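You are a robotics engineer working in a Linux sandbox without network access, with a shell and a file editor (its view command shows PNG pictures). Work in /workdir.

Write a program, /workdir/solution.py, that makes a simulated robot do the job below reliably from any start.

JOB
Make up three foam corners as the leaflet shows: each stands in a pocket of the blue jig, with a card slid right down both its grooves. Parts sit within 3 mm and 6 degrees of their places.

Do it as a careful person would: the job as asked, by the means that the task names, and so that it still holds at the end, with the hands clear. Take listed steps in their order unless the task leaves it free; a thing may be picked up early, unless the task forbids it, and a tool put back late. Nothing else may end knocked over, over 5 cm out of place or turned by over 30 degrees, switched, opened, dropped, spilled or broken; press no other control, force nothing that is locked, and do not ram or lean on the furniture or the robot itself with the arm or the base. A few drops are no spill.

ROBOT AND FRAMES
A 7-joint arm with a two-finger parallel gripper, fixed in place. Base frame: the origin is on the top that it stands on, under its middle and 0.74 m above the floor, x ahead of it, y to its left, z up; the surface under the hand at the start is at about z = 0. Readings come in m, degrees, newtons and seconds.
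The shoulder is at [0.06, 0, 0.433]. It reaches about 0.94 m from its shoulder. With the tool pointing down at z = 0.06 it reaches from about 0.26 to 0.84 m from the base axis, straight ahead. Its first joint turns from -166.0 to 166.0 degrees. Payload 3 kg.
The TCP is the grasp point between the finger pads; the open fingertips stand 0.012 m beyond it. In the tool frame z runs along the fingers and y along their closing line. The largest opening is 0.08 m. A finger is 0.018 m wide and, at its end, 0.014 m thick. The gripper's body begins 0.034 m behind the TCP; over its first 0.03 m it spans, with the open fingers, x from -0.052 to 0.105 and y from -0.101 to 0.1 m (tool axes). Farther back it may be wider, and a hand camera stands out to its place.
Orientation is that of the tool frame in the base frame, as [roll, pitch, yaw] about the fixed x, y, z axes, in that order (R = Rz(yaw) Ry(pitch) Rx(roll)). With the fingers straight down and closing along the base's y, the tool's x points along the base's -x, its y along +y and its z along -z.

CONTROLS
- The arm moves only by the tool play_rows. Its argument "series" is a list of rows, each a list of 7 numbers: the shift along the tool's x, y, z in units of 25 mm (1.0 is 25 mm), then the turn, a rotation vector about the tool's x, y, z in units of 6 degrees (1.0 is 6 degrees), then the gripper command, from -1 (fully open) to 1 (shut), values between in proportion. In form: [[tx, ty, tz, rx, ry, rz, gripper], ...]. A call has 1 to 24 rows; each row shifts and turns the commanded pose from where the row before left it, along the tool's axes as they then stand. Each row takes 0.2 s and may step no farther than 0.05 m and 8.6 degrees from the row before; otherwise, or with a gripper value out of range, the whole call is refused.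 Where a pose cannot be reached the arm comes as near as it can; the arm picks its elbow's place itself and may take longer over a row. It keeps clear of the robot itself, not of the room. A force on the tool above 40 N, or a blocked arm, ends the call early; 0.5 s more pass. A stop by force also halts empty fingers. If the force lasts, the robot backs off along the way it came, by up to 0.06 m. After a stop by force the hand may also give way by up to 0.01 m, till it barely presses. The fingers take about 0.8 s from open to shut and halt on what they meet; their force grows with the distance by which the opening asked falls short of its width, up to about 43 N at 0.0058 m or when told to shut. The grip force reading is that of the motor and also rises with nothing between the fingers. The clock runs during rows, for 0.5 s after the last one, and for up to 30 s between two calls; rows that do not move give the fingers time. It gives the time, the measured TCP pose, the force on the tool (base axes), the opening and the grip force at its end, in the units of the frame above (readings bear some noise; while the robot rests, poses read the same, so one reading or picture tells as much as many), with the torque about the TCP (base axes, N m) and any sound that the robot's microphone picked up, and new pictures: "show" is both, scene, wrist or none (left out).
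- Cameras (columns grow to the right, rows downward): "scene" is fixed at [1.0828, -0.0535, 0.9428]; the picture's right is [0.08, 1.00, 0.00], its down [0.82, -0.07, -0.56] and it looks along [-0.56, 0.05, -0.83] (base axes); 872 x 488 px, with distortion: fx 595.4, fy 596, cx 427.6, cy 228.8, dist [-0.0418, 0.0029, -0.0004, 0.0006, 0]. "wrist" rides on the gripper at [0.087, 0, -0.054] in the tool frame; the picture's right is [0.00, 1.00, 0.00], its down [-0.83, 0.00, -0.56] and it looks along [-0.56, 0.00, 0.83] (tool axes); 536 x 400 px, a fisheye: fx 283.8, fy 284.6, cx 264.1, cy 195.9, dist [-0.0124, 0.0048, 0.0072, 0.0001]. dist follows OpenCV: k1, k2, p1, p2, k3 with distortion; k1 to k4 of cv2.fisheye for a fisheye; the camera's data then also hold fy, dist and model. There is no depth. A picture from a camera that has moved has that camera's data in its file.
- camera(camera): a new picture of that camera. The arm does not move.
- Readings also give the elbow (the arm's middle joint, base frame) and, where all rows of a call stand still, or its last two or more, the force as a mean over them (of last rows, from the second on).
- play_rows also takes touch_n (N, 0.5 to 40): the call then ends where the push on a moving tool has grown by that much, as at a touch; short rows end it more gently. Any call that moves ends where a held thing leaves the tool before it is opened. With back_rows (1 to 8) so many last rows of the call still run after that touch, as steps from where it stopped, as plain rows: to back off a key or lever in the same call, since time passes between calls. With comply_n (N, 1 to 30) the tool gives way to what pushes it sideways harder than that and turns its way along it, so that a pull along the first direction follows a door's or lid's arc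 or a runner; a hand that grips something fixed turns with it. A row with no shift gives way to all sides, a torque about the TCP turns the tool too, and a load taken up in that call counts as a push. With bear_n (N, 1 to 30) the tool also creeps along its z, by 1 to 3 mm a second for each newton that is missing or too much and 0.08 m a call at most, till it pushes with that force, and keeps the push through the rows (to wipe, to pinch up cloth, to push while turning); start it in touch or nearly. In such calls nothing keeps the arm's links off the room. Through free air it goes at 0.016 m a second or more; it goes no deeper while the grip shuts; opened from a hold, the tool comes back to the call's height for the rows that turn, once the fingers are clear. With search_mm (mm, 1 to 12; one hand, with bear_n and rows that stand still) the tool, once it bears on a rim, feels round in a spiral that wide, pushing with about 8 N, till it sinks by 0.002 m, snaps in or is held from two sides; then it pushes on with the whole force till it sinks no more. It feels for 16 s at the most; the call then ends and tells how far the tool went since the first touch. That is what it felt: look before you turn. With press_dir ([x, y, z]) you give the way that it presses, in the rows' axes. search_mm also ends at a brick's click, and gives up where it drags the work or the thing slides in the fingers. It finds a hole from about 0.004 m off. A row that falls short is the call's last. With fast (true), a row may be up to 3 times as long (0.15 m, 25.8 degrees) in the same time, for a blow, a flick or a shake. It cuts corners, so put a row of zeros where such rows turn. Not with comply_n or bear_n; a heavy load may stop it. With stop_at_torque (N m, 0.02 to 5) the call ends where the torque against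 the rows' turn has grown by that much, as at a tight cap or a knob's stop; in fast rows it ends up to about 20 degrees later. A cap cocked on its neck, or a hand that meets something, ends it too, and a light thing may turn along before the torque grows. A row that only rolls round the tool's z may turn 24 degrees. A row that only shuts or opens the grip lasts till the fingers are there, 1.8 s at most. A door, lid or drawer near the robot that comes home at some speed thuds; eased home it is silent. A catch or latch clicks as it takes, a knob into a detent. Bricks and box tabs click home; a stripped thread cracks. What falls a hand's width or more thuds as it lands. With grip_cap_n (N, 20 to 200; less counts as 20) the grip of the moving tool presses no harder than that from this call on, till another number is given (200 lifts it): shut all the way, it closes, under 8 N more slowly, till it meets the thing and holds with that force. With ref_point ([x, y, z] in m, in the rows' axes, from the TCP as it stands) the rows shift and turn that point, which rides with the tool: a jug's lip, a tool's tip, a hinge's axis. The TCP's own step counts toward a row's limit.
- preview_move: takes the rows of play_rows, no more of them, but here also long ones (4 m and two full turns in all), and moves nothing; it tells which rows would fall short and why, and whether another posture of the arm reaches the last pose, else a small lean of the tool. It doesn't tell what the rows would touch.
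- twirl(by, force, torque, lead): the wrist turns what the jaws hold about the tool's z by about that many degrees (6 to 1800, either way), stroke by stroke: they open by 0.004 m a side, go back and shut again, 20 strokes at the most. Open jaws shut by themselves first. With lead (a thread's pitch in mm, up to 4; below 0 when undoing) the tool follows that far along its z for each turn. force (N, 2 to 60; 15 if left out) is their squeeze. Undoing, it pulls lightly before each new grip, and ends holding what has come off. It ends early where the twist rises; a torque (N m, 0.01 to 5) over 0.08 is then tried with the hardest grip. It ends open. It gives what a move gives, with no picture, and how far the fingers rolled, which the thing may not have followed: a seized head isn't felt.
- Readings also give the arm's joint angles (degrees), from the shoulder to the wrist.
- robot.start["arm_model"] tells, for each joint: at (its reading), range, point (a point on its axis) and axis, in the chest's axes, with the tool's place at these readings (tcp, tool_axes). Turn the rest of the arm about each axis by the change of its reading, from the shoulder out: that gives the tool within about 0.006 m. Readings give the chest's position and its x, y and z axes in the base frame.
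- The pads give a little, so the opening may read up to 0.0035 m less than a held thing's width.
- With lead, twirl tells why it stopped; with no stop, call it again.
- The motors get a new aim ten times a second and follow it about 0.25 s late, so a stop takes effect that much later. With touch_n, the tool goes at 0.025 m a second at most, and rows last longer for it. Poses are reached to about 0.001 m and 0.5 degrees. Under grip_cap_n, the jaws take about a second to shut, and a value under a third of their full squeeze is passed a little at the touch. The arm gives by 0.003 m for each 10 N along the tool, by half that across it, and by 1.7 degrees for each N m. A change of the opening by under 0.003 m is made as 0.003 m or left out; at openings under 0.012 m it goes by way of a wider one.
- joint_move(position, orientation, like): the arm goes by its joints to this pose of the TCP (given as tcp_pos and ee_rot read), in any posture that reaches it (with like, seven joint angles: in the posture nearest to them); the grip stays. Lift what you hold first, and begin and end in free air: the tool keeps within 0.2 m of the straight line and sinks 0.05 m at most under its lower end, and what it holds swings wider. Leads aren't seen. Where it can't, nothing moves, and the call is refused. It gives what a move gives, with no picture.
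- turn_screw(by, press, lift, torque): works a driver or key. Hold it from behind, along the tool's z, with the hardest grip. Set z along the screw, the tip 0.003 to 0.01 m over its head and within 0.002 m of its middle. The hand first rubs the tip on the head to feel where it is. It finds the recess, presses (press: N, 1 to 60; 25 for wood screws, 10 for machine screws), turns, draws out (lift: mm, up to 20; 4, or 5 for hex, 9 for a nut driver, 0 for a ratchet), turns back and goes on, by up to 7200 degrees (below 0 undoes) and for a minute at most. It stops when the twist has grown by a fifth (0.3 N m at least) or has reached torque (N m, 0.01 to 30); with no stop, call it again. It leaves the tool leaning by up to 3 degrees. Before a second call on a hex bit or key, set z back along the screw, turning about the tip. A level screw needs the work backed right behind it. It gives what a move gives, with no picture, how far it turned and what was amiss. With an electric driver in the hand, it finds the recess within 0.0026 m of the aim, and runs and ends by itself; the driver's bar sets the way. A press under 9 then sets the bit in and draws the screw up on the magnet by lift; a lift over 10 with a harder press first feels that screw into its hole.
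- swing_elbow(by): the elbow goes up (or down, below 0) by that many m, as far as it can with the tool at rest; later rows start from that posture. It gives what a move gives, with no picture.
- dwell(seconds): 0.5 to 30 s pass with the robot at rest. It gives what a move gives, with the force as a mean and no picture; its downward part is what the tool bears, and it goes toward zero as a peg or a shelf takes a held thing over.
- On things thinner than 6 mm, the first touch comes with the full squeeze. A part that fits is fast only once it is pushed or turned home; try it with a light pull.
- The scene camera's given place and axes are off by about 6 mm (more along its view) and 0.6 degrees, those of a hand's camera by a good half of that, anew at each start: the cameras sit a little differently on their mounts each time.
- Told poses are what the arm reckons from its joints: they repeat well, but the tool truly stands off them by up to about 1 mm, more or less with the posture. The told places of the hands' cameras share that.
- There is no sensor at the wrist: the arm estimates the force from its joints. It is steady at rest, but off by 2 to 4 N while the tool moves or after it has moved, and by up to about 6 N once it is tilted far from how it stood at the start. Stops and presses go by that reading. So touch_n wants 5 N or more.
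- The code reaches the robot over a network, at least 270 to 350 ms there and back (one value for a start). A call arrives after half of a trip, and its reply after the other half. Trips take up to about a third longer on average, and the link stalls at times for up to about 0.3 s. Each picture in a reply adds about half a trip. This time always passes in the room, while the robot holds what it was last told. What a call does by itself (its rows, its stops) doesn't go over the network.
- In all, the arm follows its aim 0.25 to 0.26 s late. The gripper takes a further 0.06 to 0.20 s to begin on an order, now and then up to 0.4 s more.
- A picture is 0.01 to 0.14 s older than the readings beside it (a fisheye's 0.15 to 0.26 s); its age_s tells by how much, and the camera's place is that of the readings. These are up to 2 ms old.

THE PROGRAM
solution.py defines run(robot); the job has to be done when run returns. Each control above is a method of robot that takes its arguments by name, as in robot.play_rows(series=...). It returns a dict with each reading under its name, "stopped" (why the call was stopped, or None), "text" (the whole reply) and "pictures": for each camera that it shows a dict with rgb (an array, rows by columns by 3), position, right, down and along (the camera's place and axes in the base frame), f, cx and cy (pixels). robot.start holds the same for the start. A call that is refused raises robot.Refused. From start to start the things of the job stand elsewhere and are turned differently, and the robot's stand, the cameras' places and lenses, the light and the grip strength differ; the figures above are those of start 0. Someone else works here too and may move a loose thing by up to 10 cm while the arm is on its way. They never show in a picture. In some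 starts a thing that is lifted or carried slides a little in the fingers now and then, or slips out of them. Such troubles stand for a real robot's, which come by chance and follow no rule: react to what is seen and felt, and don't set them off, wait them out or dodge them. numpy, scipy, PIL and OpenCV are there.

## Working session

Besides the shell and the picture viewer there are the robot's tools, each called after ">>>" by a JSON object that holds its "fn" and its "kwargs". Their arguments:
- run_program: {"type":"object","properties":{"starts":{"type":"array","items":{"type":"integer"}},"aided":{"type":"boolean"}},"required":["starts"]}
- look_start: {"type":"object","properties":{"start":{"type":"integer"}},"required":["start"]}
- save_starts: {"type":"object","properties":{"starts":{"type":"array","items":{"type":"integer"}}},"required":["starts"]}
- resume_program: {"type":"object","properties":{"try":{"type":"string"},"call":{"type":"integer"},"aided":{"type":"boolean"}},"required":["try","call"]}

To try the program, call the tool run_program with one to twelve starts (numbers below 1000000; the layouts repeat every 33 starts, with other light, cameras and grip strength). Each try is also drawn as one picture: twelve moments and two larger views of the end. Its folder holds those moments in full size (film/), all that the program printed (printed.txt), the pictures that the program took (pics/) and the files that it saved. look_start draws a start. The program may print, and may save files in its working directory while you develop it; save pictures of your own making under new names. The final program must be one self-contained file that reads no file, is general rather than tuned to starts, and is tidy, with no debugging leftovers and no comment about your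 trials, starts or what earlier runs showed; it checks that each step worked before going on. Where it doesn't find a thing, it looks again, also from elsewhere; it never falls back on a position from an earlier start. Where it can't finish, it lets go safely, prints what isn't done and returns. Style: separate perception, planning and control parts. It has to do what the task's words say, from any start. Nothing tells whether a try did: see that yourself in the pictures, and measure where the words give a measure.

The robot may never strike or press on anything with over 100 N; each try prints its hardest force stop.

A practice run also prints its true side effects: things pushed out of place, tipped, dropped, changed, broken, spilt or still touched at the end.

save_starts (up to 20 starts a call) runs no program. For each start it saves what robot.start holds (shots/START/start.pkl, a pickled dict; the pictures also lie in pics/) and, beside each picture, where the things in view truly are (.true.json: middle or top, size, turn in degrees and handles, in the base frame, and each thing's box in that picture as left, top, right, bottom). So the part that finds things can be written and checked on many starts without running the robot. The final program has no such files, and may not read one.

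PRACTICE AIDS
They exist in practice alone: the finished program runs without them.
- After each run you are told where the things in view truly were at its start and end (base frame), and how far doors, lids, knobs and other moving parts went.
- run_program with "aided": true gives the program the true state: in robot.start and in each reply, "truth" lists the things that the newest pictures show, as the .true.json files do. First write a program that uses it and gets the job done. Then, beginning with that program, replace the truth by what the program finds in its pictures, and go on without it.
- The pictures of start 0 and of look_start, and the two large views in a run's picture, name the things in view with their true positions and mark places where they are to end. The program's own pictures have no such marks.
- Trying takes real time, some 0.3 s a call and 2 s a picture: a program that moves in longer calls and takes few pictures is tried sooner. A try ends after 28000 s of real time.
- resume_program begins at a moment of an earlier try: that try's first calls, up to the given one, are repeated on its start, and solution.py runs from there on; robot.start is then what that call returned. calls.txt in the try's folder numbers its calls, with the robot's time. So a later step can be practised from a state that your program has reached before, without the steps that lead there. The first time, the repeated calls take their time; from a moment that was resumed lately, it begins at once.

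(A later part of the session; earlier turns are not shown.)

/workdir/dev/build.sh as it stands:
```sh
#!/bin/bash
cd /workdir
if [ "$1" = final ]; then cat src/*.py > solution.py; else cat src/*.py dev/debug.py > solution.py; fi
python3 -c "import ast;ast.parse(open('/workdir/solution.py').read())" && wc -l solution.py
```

```bash
cd /workdir; dev/build.sh final; md5sum solution.py tmp/final_058.py; awk '{printf "%s:%s:%s ", $1, $2, ($4=="play_rows"?"":$4); for(i=5;i<=NF;i++) printf "%s ", $i}' runs/058_start121/calls.txt | fold -w 200; echo; ls runs/058_start121/pics | grep png | sed 's/.png//; s/_wrist//' | tr '\n' ' '; echo; cat runs/058_start121/printed.txt; cat runs/058_start121/pics/005_wrist.json | head -c 600
```

```text
2903 solution.py
e80b40ba62bd4211adaeb8d05ca4f8ab  solution.py
e80b40ba62bd4211adaeb8d05ca4f8ab  tmp/final_058.py
1:0.9: 2:2.2: 3:8.7: 4:10.5:swing_elbow 5:11.6: 6:16.4: 7:17.4: 8:21.5: 9:22.6: 10:26.8: 11:27.8: 12:31.7: 13:32.7: 14:48.0: 15:49.0: 16:50.3:swing_elbow 17:51.3: 18:57.8: 19:59.2:swing_elbow 20:63.0:
 21:64.7: 22:67.3: 23:69.7: 24:70.8: 25:72.2: 26:74.8: 27:77.0: 28:79.0: 29:80.0: 30:82.2: 31:83.2: 32:88.9: 33:90.3:swing_elbow 34:91.3: 35:92.3: 36:93.9: 37:94.8: 38:96.4: 39:98.4: 40:99.4: 41:101.4
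: 42:102.9: 43:105.6: 44:107.1:swing_elbow 45:108.1: 46:110.5: 47:113.2: 48:114.3: 49:115.9: 50:118.5: 51:120.1: 52:121.5: 53:123.3: 54:128.1: 55:129.1: 56:130.2: 57:131.5: 58:132.6: 59:133.9: 60:135.
8: 61:136.8: 62:139.4: 63:142.0: 64:143.5: 65:144.9: 66:150.1: 67:151.2:swing_elbow 68:152.3: 69:154.4: 70:157.2: 71:158.3:swing_elbow 72:159.3: 73:160.9: 74:163.6: 75:164.8: 76:166.2: 77:168.6: 78:17
2.2: 79:173.2: 80:174.2: 81:175.6: 82:176.7: 83:178.1: 84:179.9: 85:181.0: 86:183.5: 87:186.2: 88:187.6: 89:189.0: 90:191.6: 91:192.8:swing_elbow 92:193.8: 93:200.0: 94:202.0: 95:203.0: 96:205.9: 97:2
09.5: 98:210.6: 99:212.0: 100:214.7: 101:216.6: 102:218.7: 103:219.7: 104:223.8: 105:224.9: 106:226.0: 107:227.8: 108:228.8: 109:230.5: 110:232.4: 111:233.5: 112:236.8: 113:238.2: 114:243.4: 115:244.9
:swing_elbow 116:246.0: 117:248.9: 118:251.4: 119:252.4: 120:254.1: 121:256.6: 122:258.4: 123:259.8: 124:261.6: 125:266.4: 126:267.5: 127:268.4: 128:269.8: 129:270.8: 130:272.2: 131:274.0: 132:275.1: 
133:277.5: 134:280.3: 135:281.7: 136:283.1: 137:288.1: 138:289.4:swing_elbow 139:290.4: 140:292.4: 141:295.2: 142:296.2: 143:298.0: 144:300.6: 145:302.2: 146:303.6: 147:305.4: 148:308.8: 149:310.0:swi
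ng_elbow 150:311.0: 151:312.0: 152:313.4: 153:314.4: 154:315.8: 155:317.6: 156:318.7: 157:321.3: 158:323.9: 159:325.3: 160:326.8: 161:329.5: 162:330.9:swing_elbow 163:331.9: 164:338.1: 165:340.4: 166:
341.4: 167:344.2: 168:346.7: 169:347.7: 170:349.0: 171:351.6: 172:353.6: 173:355.6: 174:356.6: 175:357.4:preview_move 176:359.6: 177:360.6: 178:361.7: 179:363.3: 180:364.2: 181:368.5: 182:369.5: 183:3
71.7: 184:373.2: 185:374.6: 186:377.7: 187:378.8: 188:383.9: 189:384.9: 190:386.3: 191:388.9: 192:391.0: 193:393.1: 194:394.1: 195:399.3: 196:400.6:swing_elbow 197:401.6: 198:402.6: 199:404.2: 200:405
.2: 201:406.6: 202:408.7: 203:409.8: 204:411.8: 205:413.2: 206:418.8: 207:421.6: 208:423.0:swing_elbow 209:424.0: 210:427.0: 211:430.1: 212:431.1: 213:432.9: 214:435.6: 215:437.0: 216:438.8: 217:440.2
: 218:442.1: 219:446.7: 220:447.7: 221:448.7: 222:450.2: 223:451.3: 224:452.7: 225:454.6: 226:455.6: 227:458.2: 228:460.8: 229:462.2: 230:463.7: 231:468.7: 232:469.9:swing_elbow 233:470.9: 234:472.9: 
235:475.9: 236:476.9: 237:478.6: 238:481.2: 239:482.8: 240:484.2: 241:485.6: 242:487.1: 243:488.3:swing_elbow 244:491.3: 245:492.4:swing_elbow 246:493.4: 247:494.5: 248:495.9: 249:497.0: 250:498.4: 25
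1:500.2: 252:501.2: 253:503.6: 254:506.6: 255:508.2: 256:509.6: 257:512.1: 258:513.4:swing_elbow 259:514.4: 260:519.8: 261:520.8: 262:522.9: 263:527.8: 264:530.2: 265:532.0: 266:534.0: 267:535.5: 268:
536.9: 269:541.7: 270:542.7: 271:544.4: 272:549.2: 273:550.2: 274:552.5: 275:553.5: 276:555.5: 277:556.5: 278:562.2: 279:563.3: 280:565.5: 281:566.6: 282:567.6: 
000_scene 000 001_scene 006 009 012 015 017 023 029 033 039 042 047 049 053 060 064 074 076 089 093 103 105 117 121 124 130 134 136 139 145 149 158 160 171 174 184 186 197 201 204 210 214 216 224 226 232 236 238 241 248 251 261 263 274 277 289 291 301 304 313 317 319 321 323 
Done: three corners are made up.cat: runs/058_start121/pics/005_wrist.json: No such file or directory
```

```bash
cd /workdir; printf 'def run(robot):\n    print(robot.start["stopped"], robot.start["tcp_pos"], robot.start["ft_force"], robot.start["gripper_width"])\n' > solution.py
```

```text
(no output)
```

>>> {"fn": "resume_program", "kwargs": {"try": "058_start121", "call": 183}}

```text
start 121: the program ran to its end; ended at 372 s after 0 calls; force stops 1, the hardest at 40 N; side effects: fc corner1 is still touched; picture: runs/060_start121/film.png
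truly, at the start (base frame, m): corner jig middle [0.433, 0.37, 0.015], turned 77.0 degrees; grooved foam corner middle [0.846, 0.331, 0.056], turned -170.0 degrees; kraft facing card middle [0.217, 0.394, 0.047], turned 180.0 degrees; kraft facing card middle [0.217, 0.335, 0.047], turned 180.0 degrees; grooved foam corner middle [0.72, 0.32, 0.056], turned -82.0 degrees; kraft facing card middle [0.217, 0.284, 0.047], turned 180.0 degrees; kraft facing card middle [0.133, 0.39, 0.047], turned 180.0 degrees; grooved foam corner middle [0.77, 0.45, 0.056], turned 99.0 degrees; kraft facing card middle [0.133, 0.335, 0.047], turned 180.0 degrees; kraft facing card middle [0.133, 0.28, 0.047], turned 180.0 degrees; card stand middle [0.175, 0.337, 0.012], turned 180.0 degrees
truly, at the end (base frame, m): corner jig middle [0.433, 0.37, 0.015], turned 77.0 degrees; grooved foam corner middle [0.721, 0.331, 0.056], turned -170.0 degrees; kraft facing card middle [0.39, 0.279, 0.073], turned 77.0 degrees; kraft facing card middle [0.416, 0.388, 0.073], turned 77.0 degrees; grooved foam corner middle [0.412, 0.263, 0.064], turned 77.0 degrees; kraft facing card middle [0.217, 0.286, 0.047], turned 180.0 degrees; grooved foam corner middle [0.436, 0.373, 0.064], turned 77.0 degrees; kraft facing card middle [0.441, 0.348, 0.073], turned 167.0 degrees; kraft facing card middle [0.132, 0.282, 0.047], turned 180.0 degrees; corner board middle [0.777, 0.386, 0.003], turned -174.0 degrees; corner leaflet middle [0.539, 0.038, 0.133], turned -177.0 degrees
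stopped in row 5: the force on the tool changed by as much as was asked; the commanded pose now lies on the row's line, as far along as the tool got [0.7159, 0.2958, 0.0944] [-0.5, 1.1, -1.3] 0.0194
```

>>> {"fn": "resume_program", "kwargs": {"try": "058_start121", "call": 180}}

```text
start 121: the program ran to its end; ended at 364 s after 0 calls; force stops 1, the hardest at 40 N; side effects: fc corner1 is still touched; picture: runs/061_start121/film.png
truly, at the start (base frame, m): corner jig middle [0.433, 0.37, 0.015], turned 77.0 degrees; grooved foam corner middle [0.846, 0.331, 0.056], turned -170.0 degrees; kraft facing card middle [0.217, 0.394, 0.047], turned 180.0 degrees; kraft facing card middle [0.217, 0.335, 0.047], turned 180.0 degrees; grooved foam corner middle [0.72, 0.32, 0.056], turned -82.0 degrees; kraft facing card middle [0.217, 0.284, 0.047], turned 180.0 degrees; kraft facing card middle [0.133, 0.39, 0.047], turned 180.0 degrees; grooved foam corner middle [0.77, 0.45, 0.056], turned 99.0 degrees; kraft facing card middle [0.133, 0.335, 0.047], turned 180.0 degrees; kraft facing card middle [0.133, 0.28, 0.047], turned 180.0 degrees; card stand middle [0.175, 0.337, 0.012], turned 180.0 degrees
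truly, at the end (base frame, m): corner jig middle [0.433, 0.37, 0.015], turned 77.0 degrees; grooved foam corner middle [0.721, 0.331, 0.077], turned -170.0 degrees; kraft facing card middle [0.39, 0.279, 0.073], turned 77.0 degrees; kraft facing card middle [0.416, 0.388, 0.073], turned 77.0 degrees; grooved foam corner middle [0.412, 0.263, 0.064], turned 77.0 degrees; kraft facing card middle [0.217, 0.286, 0.047], turned 180.0 degrees; grooved foam corner middle [0.436, 0.373, 0.064], turned 77.0 degrees; kraft facing card middle [0.441, 0.348, 0.073], turned 167.0 degrees; kraft facing card middle [0.132, 0.282, 0.047], turned 180.0 degrees; corner board middle [0.777, 0.386, 0.003], turned -174.0 degrees; corner leaflet middle [0.539, 0.038, 0.133], turned -177.0 degrees
None [0.7157, 0.296, 0.1156] [-1.4, 0.7, 0.5] 0.0194
```

>>> {"fn": "resume_program", "kwargs": {"try": "058_start121", "call": 75}}

```text
start 121: the program ran to its end; ended at 165 s after 0 calls; force stops 1, the hardest at 40 N; side effects: fc card4 is still touched; picture: runs/062_start121/film.png
truly, at the start (base frame, m): corner jig middle [0.433, 0.37, 0.015], turned 77.0 degrees; grooved foam corner middle [0.846, 0.331, 0.056], turned -170.0 degrees; kraft facing card middle [0.217, 0.394, 0.047], turned 180.0 degrees; kraft facing card middle [0.217, 0.335, 0.047], turned 180.0 degrees; grooved foam corner middle [0.72, 0.32, 0.056], turned -82.0 degrees; kraft facing card middle [0.217, 0.284, 0.047], turned 180.0 degrees; kraft facing card middle [0.133, 0.39, 0.047], turned 180.0 degrees; grooved foam corner middle [0.77, 0.45, 0.056], turned 99.0 degrees; kraft facing card middle [0.133, 0.335, 0.047], turned 180.0 degrees; kraft facing card middle [0.133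, 0.28, 0.047], turned 180.0 degrees; card stand middle [0.175, 0.337, 0.012], turned 180.0 degrees
truly, at the end (base frame, m): corner jig middle [0.433, 0.37, 0.015], turned 77.0 degrees; grooved foam corner middle [0.846, 0.331, 0.056], turned -170.0 degrees; kraft facing card middle [0.391, 0.279, 0.073], turned 77.0 degrees; kraft facing card middle [0.217, 0.335, 0.047], turned 180.0 degrees; grooved foam corner middle [0.412, 0.263, 0.064], turned 77.0 degrees; kraft facing card middle [0.217, 0.284, 0.047], turned 180.0 degrees; kraft facing card middle [0.133, 0.393, 0.048], turned 180.0 degrees; grooved foam corner middle [0.77, 0.45, 0.056], turned 99.0 degrees; kraft facing card middle [0.133, 0.336, 0.047], turned 180.0 degrees; kraft facing card middle [0.132, 0.281, 0.047], turned 180.0 degrees; card stand middle [0.175, 0.338, 0.012], turned 180.0 degrees
stopped in row 1: the force on the tool passed its limit at 40 N (the readings are from after the stop); the commanded pose is now the measured one [0.133, 0.3941, 0.0809] [-1.3, -0.5, -0.3] 0.0014
```

```bash
cd /workdir; dev/build.sh final; md5sum solution.py tmp/final_058.py
```

```text
2903 solution.py
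e80b40ba62bd4211adaeb8d05ca4f8ab  solution.py
e80b40ba62bd4211adaeb8d05ca4f8ab  tmp/final_058.py
```

>>> {"fn": "run_program", "kwargs": {"starts": [125,126,127,128,129,130,131,132,133,134,136,142]}}

```text
start 125: the program ran to its end; ended at 793 s after 422 calls; force stops 0; side effects: none; picture: runs/063_start125/film.png
truly, at the start (base frame, m): corner jig middle [0.415, 0.337, 0.015], turned -180.0 degrees; grooved foam corner middle [0.906, 0.255, 0.053], turned 20.0 degrees; kraft facing card middle [0.167, 0.397, 0.047], turned 180.0 degrees; kraft facing card middle [0.167, 0.339, 0.047], turned 180.0 degrees; grooved foam corner middle [0.681, 0.278, 0.056], turned -88.0 degrees; kraft facing card middle [0.167, 0.287, 0.047], turned 180.0 degrees; kraft facing card middle [0.083, 0.394, 0.047], turned 180.0 degrees; grooved foam corner middle [0.789, 0.475, 0.055], turned 55.0 degrees; kraft facing card middle [0.083, 0.339, 0.047], turned 180.0 degrees; kraft facing card middle [0.083, 0.284, 0.047], turned 180.0 degrees; card stand middle [0.125, 0.34, 0.012], turned 180.0 degrees
truly, at the end (base frame, m): corner jig middle [0.415, 0.337, 0.015], turned -180.0 degrees; grooved foam corner middle [0.673, 0.341, 0.056], turned -180.0 degrees; kraft facing card middle [0.514, 0.317, 0.073], turned 1.0 degrees; kraft facing card middle [0.315, 0.327, 0.025], turned 45.0 degrees; grooved foam corner middle [0.525, 0.341, 0.064], turned -180.0 degrees; kraft facing card middle [0.435, 0.35, 0.073], turned 90.0 degrees; kraft facing card middle [0.548, 0.352, 0.073], turned 90.0 degrees; grooved foam corner middle [0.412, 0.34, 0.064], turned 180.0 degrees; kraft facing card middle [0.401, 0.317, 0.073], turned 0.0 degrees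; kraft facing card middle [0.081, 0.314, 0.047], turned 178.0 degrees; corner board middle [0.745, 0.337, 0.003], turned 180.0 degrees; corner leaflet middle [0.418, 0.017, 0.133], turned -175.0 degrees
Setback: the card has slid in the fingers.
Setback: stopped in row 16: the held thing left the tool; the commanded pose is now the measured one.
Setback: the corner doesn't go down into its pocket.
Setback: the corner doesn't go down into its pocket.
Setback: the corner doesn't go down into its pocket.
Setback: the corner doesn't go down into its pocket.
Setback: the corner doesn't go down into its pocket.
Setback: the corner doesn't go down into its pocket.
Setback: the corner doesn't go down into its pocket.
Setback: the corner doesn't go down into its pocket.
Setback: the corner doesn't go down into its pocket.
Setback: the corner doesn't go down into its pocket.
Setback: the corner doesn't go down into its pocket.
Setback: the corner doesn't go down into its pocket.
Not done: the corner in pocket 3 isn't made up.

start 126: the program ran to its end; ended at 725 s after 354 calls; force stops 0; side effects: none; picture: runs/063_start126/film.png
truly, at the start (base frame, m): corner jig middle [0.407, 0.32, 0.015], turned -155.0 degrees; grooved foam corner middle [0.879, 0.229, 0.055], turned -100.0 degrees; kraft facing card middle [0.167, 0.344, 0.047], turned 180.0 degrees; kraft facing card middle [0.167, 0.285, 0.047], turned 180.0 degrees; grooved foam corner middle [0.674, 0.251, 0.056], turned -88.0 degrees; kraft facing card middle [0.167, 0.234, 0.047], turned 180.0 degrees; kraft facing card middle [0.083, 0.34, 0.047], turned 180.0 degrees; grooved foam corner middle [0.738, 0.375, 0.056], turned 93.0 degrees; kraft facing card middle [0.083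, 0.285, 0.047], turned 180.0 degrees; kraft facing card middle [0.083, 0.23, 0.047], turned 180.0 degrees; card stand middle [0.125, 0.287, 0.012], turned 180.0 degrees; corner leaflet middle [0.402, -0.048, 0.133], turned -177.0 degrees; corner board middle [0.738, 0.311, 0.003], turned 180.0 degrees
truly, at the end (base frame, m): corner jig middle [0.407, 0.32, 0.015], turned -155.0 degrees; grooved foam corner middle [0.3, 0.275, 0.064], turned -155.0 degrees; kraft facing card middle [0.506, 0.344, 0.073], turned 25.0 degrees; kraft facing card middle [0.404, 0.296, 0.073], turned 24.0 degrees; grooved foam corner middle [0.506, 0.37, 0.064], turned -155.0 degrees; kraft facing card middle [0.301, 0.249, 0.073], turned 25.0 degrees; kraft facing card middle [0.523, 0.389, 0.073], turned 115.0 degrees; grooved foam corner middle [0.403, 0.323, 0.064], turned -156.0 degrees; kraft facing card middle [0.42, 0.342, 0.073], turned 115.0 degrees; kraft facing card middle [0.317, 0.294, 0.073], turned 115.0 degrees; card stand middle [0.126, 0.287, 0.012], turned -180.0 degrees
Setback: the card has slid in the fingers.
Setback: the card has slid in the fingers.
Setback: stopped in row 6: the held thing left the tool; the commanded pose is now the measured one.
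Done: three corners are made up.

start 127: the program ran to its end; ended at 579 s after 280 calls; force stops 0; side effects: none; picture: runs/063_start127/film.png
truly, at the start (base frame, m): corner jig middle [0.465, 0.337, 0.015], turned -180.0 degrees; grooved foam corner middle [0.858, 0.275, 0.056], turned -176.0 degrees; kraft facing card middle [0.217, 0.394, 0.047], turned 180.0 degrees; kraft facing card middle [0.217, 0.335, 0.047], turned 180.0 degrees; grooved foam corner middle [0.732, 0.277, 0.056], turned -88.0 degrees; kraft facing card middle [0.217, 0.284, 0.047], turned 180.0 degrees; kraft facing card middle [0.133, 0.39, 0.047], turned 180.0 degrees; grooved foam corner middle [0.77, 0.458, 0.057], turned -62.0 degrees; kraft facing card middle [0.133, 0.335, 0.047], turned 180.0 degrees; kraft facing card middle [0.133, 0.28, 0.047], turned 180.0 degrees; card stand middle [0.175, 0.337, 0.012], turned 180.0 degrees
truly, at the end (base frame, m): corner jig middle [0.465, 0.337, 0.015], turned 180.0 degrees; grooved foam corner middle [0.349, 0.341, 0.064], turned 180.0 degrees; kraft facing card middle [0.564, 0.317, 0.073], turned -1.0 degrees; kraft facing card middle [0.452, 0.317, 0.073], turned 1.0 degrees; grooved foam corner middle [0.575, 0.34, 0.064], turned 179.0 degrees; kraft facing card middle [0.339, 0.317, 0.073], turned -179.0 degrees; kraft facing card middle [0.599, 0.351, 0.073], turned 90.0 degrees; grooved foam corner middle [0.462, 0.341, 0.064], turned -180.0 degrees; kraft facing card middle [0.486, 0.352, 0.073], turned 90.0 degrees; kraft facing card middle [0.373, 0.352, 0.073], turned 90.0 degrees; card stand middle [0.176, 0.338, 0.012], turned 180.0 degrees; corner leaflet middle [0.44, 0.05, 0.133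], turned 176.0 degrees
Done: three corners are made up.

start 128: the program ran to its end; ended at 1435 s after 612 calls; force stops 2, the hardest at 40 N; side effects: none; picture: runs/063_start128/film.png
truly, at the start (base frame, m): corner jig middle [0.418, 0.313, 0.015], turned -159.0 degrees; grooved foam corner middle [0.808, 0.275, 0.056], turned -176.0 degrees; kraft facing card middle [0.172, 0.393, 0.047], turned 179.0 degrees; kraft facing card middle [0.171, 0.335, 0.047], turned 179.0 degrees; grooved foam corner middle [0.682, 0.277, 0.056], turned -88.0 degrees; kraft facing card middle [0.17, 0.283, 0.047], turned 179.0 degrees; kraft facing card middle [0.088, 0.391, 0.047], turned 179.0 degrees; grooved foam corner middle [0.745, 0.401, 0.056], turned 93.0 degrees; kraft facing card middle [0.087, 0.336, 0.047], turned 179.0 degrees; kraft facing card middle [0.086, 0.281, 0.047], turned 179.0 degrees; corner leaflet middle [0.396, 0.035, 0.133], turned 172.0 degrees
truly, at the end (base frame, m): corner jig middle [0.418, 0.313, 0.015], turned -159.0 degrees; grooved foam corner middle [0.308, 0.274, 0.064], turned -159.0 degrees; kraft facing card middle [0.518, 0.331, 0.073], turned 22.0 degrees; kraft facing card middle [0.326, 0.294, 0.073], turned 111.0 degrees; grooved foam corner middle [0.519, 0.357, 0.064], turned -159.0 degrees; kraft facing card middle [0.413, 0.29, 0.073], turned 21.0 degrees; kraft facing card middle [0.537, 0.376, 0.073], turned 111.0 degrees; grooved foam corner middle [0.414, 0.316, 0.064], turned -159.0 degrees; kraft facing card middle [0.307, 0.249, 0.073], turned 21.0 degrees; kraft facing card middle [0.431, 0.335, 0.073], turned 111.0 degrees; card stand middle [0.128, 0.337, 0.012], turned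 179.0 degrees; corner leaflet middle [0.396, 0.035, 0.133], turned 172.0 degrees
Setback: stopped in row 8: the held thing left the tool; the commanded pose is now the measured one.
Setback: stopped in row 9: the held thing left the tool; the commanded pose is now the measured one.
Done: three corners are made up.

start 129: the program ran to its end; ended at 725 s after 338 calls; force stops 0; side effects: none; picture: runs/063_start129/film.png
truly, at the start (base frame, m): corner jig middle [0.365, 0.337, 0.015], turned -180.0 degrees; grooved foam corner middle [0.747, 0.286, 0.056], turned -175.0 degrees; kraft facing card middle [0.098, 0.393, 0.047], turned -168.0 degrees; kraft facing card middle [0.11, 0.336, 0.047], turned -168.0 degrees; grooved foam corner middle [0.621, 0.286, 0.056], turned -87.0 degrees; kraft facing card middle [0.121, 0.285, 0.047], turned -168.0 degrees; kraft facing card middle [0.016, 0.372, 0.047], turned -168.0 degrees; grooved foam corner middle [0.635, 0.47, 0.056], turned -116.0 degrees; kraft facing card middle [0.028, 0.319, 0.047], turned -168.0 degrees; kraft facing card middle [0.039, 0.265, 0.047], turned -168.0 degrees; card stand middle [0.068, 0.329, 0.012], turned -168.0 degrees
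truly, at the end (base frame, m): corner jig middle [0.365, 0.337, 0.015], turned 180.0 degrees; grooved foam corner middle [0.248, 0.34, 0.064], turned 180.0 degrees; kraft facing card middle [0.465, 0.316, 0.073], turned 0.0 degrees; kraft facing card middle [0.352, 0.317, 0.073], turned 180.0 degrees; grooved foam corner middle [0.475, 0.34, 0.064], turned 180.0 degrees; kraft facing card middle [0.238, 0.316, 0.073], turned 180.0 degrees; kraft facing card middle [0.499, 0.35, 0.073], turned 90.0 degrees; grooved foam corner middle [0.362, 0.341, 0.064], turned 180.0 degrees; kraft facing card middle [0.386, 0.351, 0.073], turned 90.0 degrees; kraft facing card middle [0.272, 0.351, 0.073], turned 90.0 degrees; card stand middle [0.069, 0.33, 0.012], turned -168.0 degrees
Setback: stopped in row 19: the held thing left the tool; the commanded pose is now the measured one.
Setback: the card has slid in the fingers.
Done: three corners are made up.

start 130: the program ran to its end; ended at 1715 s after 554 calls; force stops 0; side effects: none; picture: runs/063_start130/film.png
truly, at the start (base frame, m): corner jig middle [0.379, 0.317, 0.015], turned -93.0 degrees; grooved foam corner middle [0.808, 0.225, 0.056], turned -176.0 degrees; kraft facing card middle [0.167, 0.344, 0.047], turned 180.0 degrees; kraft facing card middle [0.167, 0.285, 0.047], turned 180.0 degrees; grooved foam corner middle [0.682, 0.227, 0.056], turned -88.0 degrees; kraft facing card middle [0.167, 0.234, 0.047], turned 180.0 degrees; kraft facing card middle [0.083, 0.34, 0.047], turned 180.0 degrees; grooved foam corner middle [0.738, 0.436, 0.054], turned 165.0 degrees; kraft facing card middle [0.083, 0.285, 0.047], turned 180.0 degrees; kraft facing card middle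 [0.083, 0.23, 0.047], turned 180.0 degrees; corner leaflet middle [0.453, -0.047, 0.133], turned -170.0 degrees; corner board middle [0.745, 0.287, 0.003], turned 180.0 degrees
truly, at the end (base frame, m): corner jig middle [0.379, 0.317, 0.015], turned -93.0 degrees; grooved foam corner middle [0.376, 0.313, 0.064], turned -93.0 degrees; kraft facing card middle [0.405, 0.415, 0.073], turned 87.0 degrees; kraft facing card middle [0.399, 0.302, 0.073], turned 87.0 degrees; grooved foam corner middle [0.382, 0.427, 0.064], turned -93.0 degrees; kraft facing card middle [0.165, 0.316, 0.047], turned 179.0 degrees; kraft facing card middle [0.371, 0.45, 0.073], turned 177.0 degrees; grooved foam corner middle [0.369, 0.201, 0.064], turned -93.0 degrees; kraft facing card middle [0.366, 0.338, 0.073], turned 177.0 degrees; kraft facing card middle [0.081, 0.312, 0.047], turned 179.0 degrees
Setback: the card stand is nowhere to be seen.
Setback: the card stand is nowhere to be seen.
Setback: the card stand is nowhere to be seen.
Setback: the card stand is nowhere to be seen.
Setback: the card stand is nowhere to be seen.
Setback: the card stand is nowhere to be seen.
Setback: the card stand is nowhere to be seen.
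Setback: the card stand is nowhere to be seen.
Setback: the card stand is nowhere to be seen.
Setback: the card stand is nowhere to be seen.
Setback: the card stand is nowhere to be seen.
Setback: the card stand is nowhere to be seen.
Not done: the corner in pocket 3 isn't made up.

start 131: the program ran to its end; ended at 580 s after 285 calls; force stops 0; side effects: none; picture: runs/063_start131/film.png
truly, at the start (base frame, m): corner jig middle [0.339, 0.342, 0.015], turned 71.0 degrees; grooved foam corner middle [0.717, 0.269, 0.056], turned 163.0 degrees; kraft facing card middle [0.117, 0.394, 0.047], turned 180.0 degrees; kraft facing card middle [0.117, 0.335, 0.047], turned 180.0 degrees; grooved foam corner middle [0.6, 0.315, 0.056], turned -109.0 degrees; kraft facing card middle [0.117, 0.284, 0.047], turned 180.0 degrees; kraft facing card middle [0.033, 0.39, 0.047], turned 180.0 degrees; grooved foam corner middle [0.745, 0.468, 0.055], turned -28.0 degrees; kraft facing card middle [0.033, 0.335, 0.047], turned 180.0 degrees; kraft facing card middle [0.033, 0.28, 0.047], turned 180.0 degrees; corner leaflet middle [0.408, 0.018, 0.133], turned -175.0 degrees; card stand middle [0.075, 0.337, 0.012], turned 180.0 degrees; corner board middle [0.68, 0.349, 0.003], turned 159.0 degrees
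truly, at the end (base frame, m): corner jig middle [0.339, 0.342, 0.015], turned 71.0 degrees; grooved foam corner middle [0.343, 0.344, 0.064], turned 71.0 degrees; kraft facing card middle [0.287, 0.255, 0.073], turned 71.0 degrees; kraft facing card middle [0.324, 0.361, 0.073], turned 71.0 degrees; grooved foam corner middle [0.307, 0.238, 0.064], turned 71.0 degrees; kraft facing card middle [0.361, 0.469, 0.073], turned 72.0 degrees; kraft facing card middle [0.309, 0.212, 0.073], turned 161.0 degrees; grooved foam corner middle [0.38, 0.451, 0.064], turned 71.0 degrees; kraft facing card middle [0.346, 0.318, 0.073], turned 161.0 degrees; kraft facing card middle [0.383, 0.425, 0.073], turned 161.0 degrees; card stand middle [0.075, 0.338, 0.012], turned 180.0 degrees
Setback: stopped in row 5: the held thing left the tool; the commanded pose is now the measured one.
Done: three corners are made up.

start 132: the program ran to its end; ended at 592 s after 280 calls; force stops 0; side effects: none; picture: runs/063_start132/film.png
truly, at the start (base frame, m): corner jig middle [0.474, -0.057, 0.015], turned 8.0 degrees; grooved foam corner middle [0.734, -0.375, 0.056], turned 153.0 degrees; kraft facing card middle [0.361, 0.125, 0.047], turned 135.0 degrees; kraft facing card middle [0.32, 0.084, 0.047], turned 135.0 degrees; grooved foam corner middle [0.627, -0.308, 0.056], turned -119.0 degrees; kraft facing card middle [0.283, 0.047, 0.047], turned 135.0 degrees; kraft facing card middle [0.299, 0.182, 0.047], turned 135.0 degrees; grooved foam corner middle [0.741, -0.196, 0.056], turned -64.0 degrees; kraft facing card middle [0.261, 0.143, 0.047], turned 135.0 degrees; kraft facing card middle [0.222, 0.104, 0.047], turned 135.0 degrees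; card stand middle [0.291, 0.115, 0.012], turned 135.0 degrees; corner leaflet middle [0.289, -0.316, 0.133], turned 141.0 degrees
truly, at the end (base frame, m): corner jig middle [0.474, -0.057, 0.015], turned 8.0 degrees; grooved foam corner middle [0.589, -0.043, 0.064], turned 8.0 degrees; kraft facing card middle [0.372, -0.052, 0.073], turned 9.0 degrees; kraft facing card middle [0.484, -0.035, 0.073], turned 9.0 degrees; grooved foam corner middle [0.366, -0.077, 0.064], turned 8.0 degrees; kraft facing card middle [0.596, -0.019, 0.073], turned 8.0 degrees; kraft facing card middle [0.344, -0.091, 0.073], turned 98.0 degrees; grooved foam corner middle [0.477, -0.06, 0.064], turned 9.0 degrees; kraft facing card middle [0.456, -0.075, 0.073], turned 99.0 degrees; kraft facing card middle [0.567, -0.057, 0.073], turned 98.0 degrees; card stand middle [0.291, 0.113, 0.012], turned 135.0 degrees
Setback: the card has slid in the fingers.
Done: three corners are made up.

start 133: the program ran to its end; ended at 541 s after 272 calls; force stops 0; side effects: none; picture: runs/063_start133/film.png
truly, at the start (base frame, m): corner jig middle [0.388, 0.298, 0.015], turned -55.0 degrees; grooved foam corner middle [0.742, 0.226, 0.056], turned -177.0 degrees; kraft facing card middle [0.117, 0.344, 0.047], turned 180.0 degrees; kraft facing card middle [0.117, 0.285, 0.047], turned 180.0 degrees; grooved foam corner middle [0.616, 0.23, 0.056], turned -89.0 degrees; kraft facing card middle [0.117, 0.234, 0.047], turned 180.0 degrees; kraft facing card middle [0.033, 0.34, 0.047], turned 180.0 degrees; grooved foam corner middle [0.701, 0.424, 0.055], turned 18.0 degrees; kraft facing card middle [0.033, 0.285, 0.047], turned 180.0 degrees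; kraft facing card middle [0.033, 0.23, 0.047], turned 180.0 degrees; card stand middle [0.075, 0.287, 0.012], turned 180.0 degrees
truly, at the end (base frame, m): corner jig middle [0.388, 0.298, 0.015], turned -55.0 degrees; grooved foam corner middle [0.387, 0.293, 0.064], turned -55.0 degrees; kraft facing card middle [0.349, 0.391, 0.073], turned 125.0 degrees; kraft facing card middle [0.412, 0.298, 0.073], turned 125.0 degrees; grooved foam corner middle [0.323, 0.386, 0.064], turned -56.0 degrees; kraft facing card middle [0.302, 0.4, 0.073], turned 35.0 degrees; grooved foam corner middle [0.452, 0.2, 0.064], turned -55.0 degrees; kraft facing card middle [0.364, 0.307, 0.073], turned 35.0 degrees; kraft facing card middle [0.43, 0.213, 0.073], turned 34.0 degrees; card stand middle [0.075, 0.288, 0.012], turned -180.0 degrees
Done: three corners are made up.

start 134: the program ran to its end; ended at 915 s after 402 calls; force stops 0; side effects: none; picture: runs/063_start134/film.png
truly, at the start (base frame, m): corner jig middle [0.421, 0.312, 0.015], turned 93.0 degrees; grooved foam corner middle [0.846, 0.168, 0.056], turned -16.0 degrees; kraft facing card middle [0.167, 0.344, 0.047], turned 180.0 degrees; kraft facing card middle [0.167, 0.285, 0.047], turned 180.0 degrees; grooved foam corner middle [0.655, 0.226, 0.056], turned -91.0 degrees; kraft facing card middle [0.167, 0.234, 0.047], turned 180.0 degrees; kraft facing card middle [0.083, 0.34, 0.047], turned 180.0 degrees; grooved foam corner middle [0.74, 0.416, 0.055], turned -6.0 degrees; kraft facing card middle [0.083, 0.285, 0.047], turned 180.0 degrees; kraft facing card middle [0.083, 0.23, 0.047], turned 180.0 degrees; card stand middle [0.125, 0.287, 0.012], turned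 180.0 degrees
truly, at the end (base frame, m): corner jig middle [0.421, 0.312, 0.015], turned 93.0 degrees; grooved foam corner middle [0.42, 0.427, 0.064], turned 93.0 degrees; kraft facing card middle [0.406, 0.212, 0.073], turned 92.0 degrees; kraft facing card middle [0.401, 0.324, 0.073], turned 92.0 degrees; grooved foam corner middle [0.43, 0.203, 0.064], turned 93.0 degrees; kraft facing card middle [0.436, 0.292, 0.073], turned 3.0 degrees; kraft facing card middle [0.442, 0.18, 0.073], turned 3.0 degrees; grooved foam corner middle [0.424, 0.315, 0.064], turned 92.0 degrees; kraft facing card middle [0.396, 0.437, 0.073], turned 93.0 degrees; kraft facing card middle [0.432, 0.404, 0.073], turned 3.0 degrees; card stand middle [0.124, 0.288, 0.012], turned 180.0 degrees
Setback: stopped in row 3: the held thing left the tool; the commanded pose is now the measured one.
Setback: stopped in row 24: the held thing left the tool; the commanded pose is now the measured one.
Done: three corners are made up.

start 136: the program ran to its end; ended at 596 s after 281 calls; force stops 0; side effects: none; picture: runs/063_start136/film.png
truly, at the start (base frame, m): corner jig middle [0.402, 0.306, 0.015], turned -105.0 degrees; grooved foam corner middle [0.858, 0.231, 0.055], turned 144.0 degrees; kraft facing card middle [0.117, 0.344, 0.047], turned 180.0 degrees; kraft facing card middle [0.117, 0.285, 0.047], turned 180.0 degrees; grooved foam corner middle [0.631, 0.231, 0.056], turned -82.0 degrees; kraft facing card middle [0.117, 0.234, 0.047], turned 180.0 degrees; kraft facing card middle [0.033, 0.34, 0.047], turned 180.0 degrees; grooved foam corner middle [0.681, 0.361, 0.056], turned 99.0 degrees; kraft facing card middle [0.033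, 0.285, 0.047], turned 180.0 degrees; kraft facing card middle [0.033, 0.23, 0.047], turned 180.0 degrees; corner leaflet middle [0.399, 0.006, 0.133], turned -180.0 degrees; corner board middle [0.688, 0.297, 0.003], turned -174.0 degrees; card stand middle [0.075, 0.287, 0.012], turned 180.0 degrees
truly, at the end (base frame, m): corner jig middle [0.402, 0.306, 0.015], turned -105.0 degrees; grooved foam corner middle [0.369, 0.194, 0.064], turned -105.0 degrees; kraft facing card middle [0.447, 0.397, 0.073], turned 75.0 degrees; kraft facing card middle [0.418, 0.288, 0.073], turned 76.0 degrees; grooved foam corner middle [0.427, 0.414, 0.064], turned -105.0 degrees; kraft facing card middle [0.389, 0.178, 0.073], turned 76.0 degrees; kraft facing card middle [0.424, 0.439, 0.073], turned 165.0 degrees; grooved foam corner middle [0.397, 0.304, 0.064], turned -105.0 degrees; kraft facing card middle [0.393, 0.33, 0.073], turned 165.0 degrees; kraft facing card middle [0.363, 0.22, 0.073], turned 165.0 degrees; card stand middle [0.077, 0.287, 0.012], turned -180.0 degrees
Done: three corners are made up.

start 142: the program ran to its end; ended at 569 s after 272 calls; force stops 0; side effects: none; picture: runs/063_start142/film.png
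truly, at the start (base frame, m): corner jig middle [0.417, 0.36, 0.015], turned -65.0 degrees; grooved foam corner middle [0.758, 0.275, 0.056], turned -176.0 degrees; kraft facing card middle [0.114, 0.397, 0.047], turned -174.0 degrees; kraft facing card middle [0.121, 0.339, 0.047], turned -174.0 degrees; grooved foam corner middle [0.632, 0.277, 0.056], turned -88.0 degrees; kraft facing card middle [0.127, 0.288, 0.047], turned -174.0 degrees; kraft facing card middle [0.031, 0.385, 0.047], turned -174.0 degrees; grooved foam corner middle [0.674, 0.45, 0.058], turned -48.0 degrees; kraft facing card middle [0.037, 0.33, 0.047], turned -174.0 degrees; kraft facing card middle [0.043, 0.275, 0.047], turned -174.0 degrees; corner leaflet middle [0.401, 0.062, 0.133], turned -179.0 degrees; corner board middle [0.695, 0.337, 0.003], turned 180.0 degrees
truly, at the end (base frame, m): corner jig middle [0.417, 0.36, 0.015], turned -64.0 degrees; grooved foam corner middle [0.415, 0.356, 0.064], turned -65.0 degrees; kraft facing card middle [0.393, 0.459, 0.073], turned 115.0 degrees; kraft facing card middle [0.441, 0.355, 0.073], turned 115.0 degrees; grooved foam corner middle [0.367, 0.458, 0.064], turned -65.0 degrees; kraft facing card middle [0.49, 0.254, 0.073], turned 116.0 degrees; kraft facing card middle [0.347, 0.474, 0.073], turned 26.0 degrees; grooved foam corner middle [0.464, 0.254, 0.064], turned -64.0 degrees; kraft facing card middle [0.395, 0.373, 0.073], turned 26.0 degrees; kraft facing card middle [0.443, 0.27, 0.073], turned 26.0 degrees; card stand middle [0.079, 0.337, 0.012], turned -173.0 degrees
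Done: three corners are made up.
```

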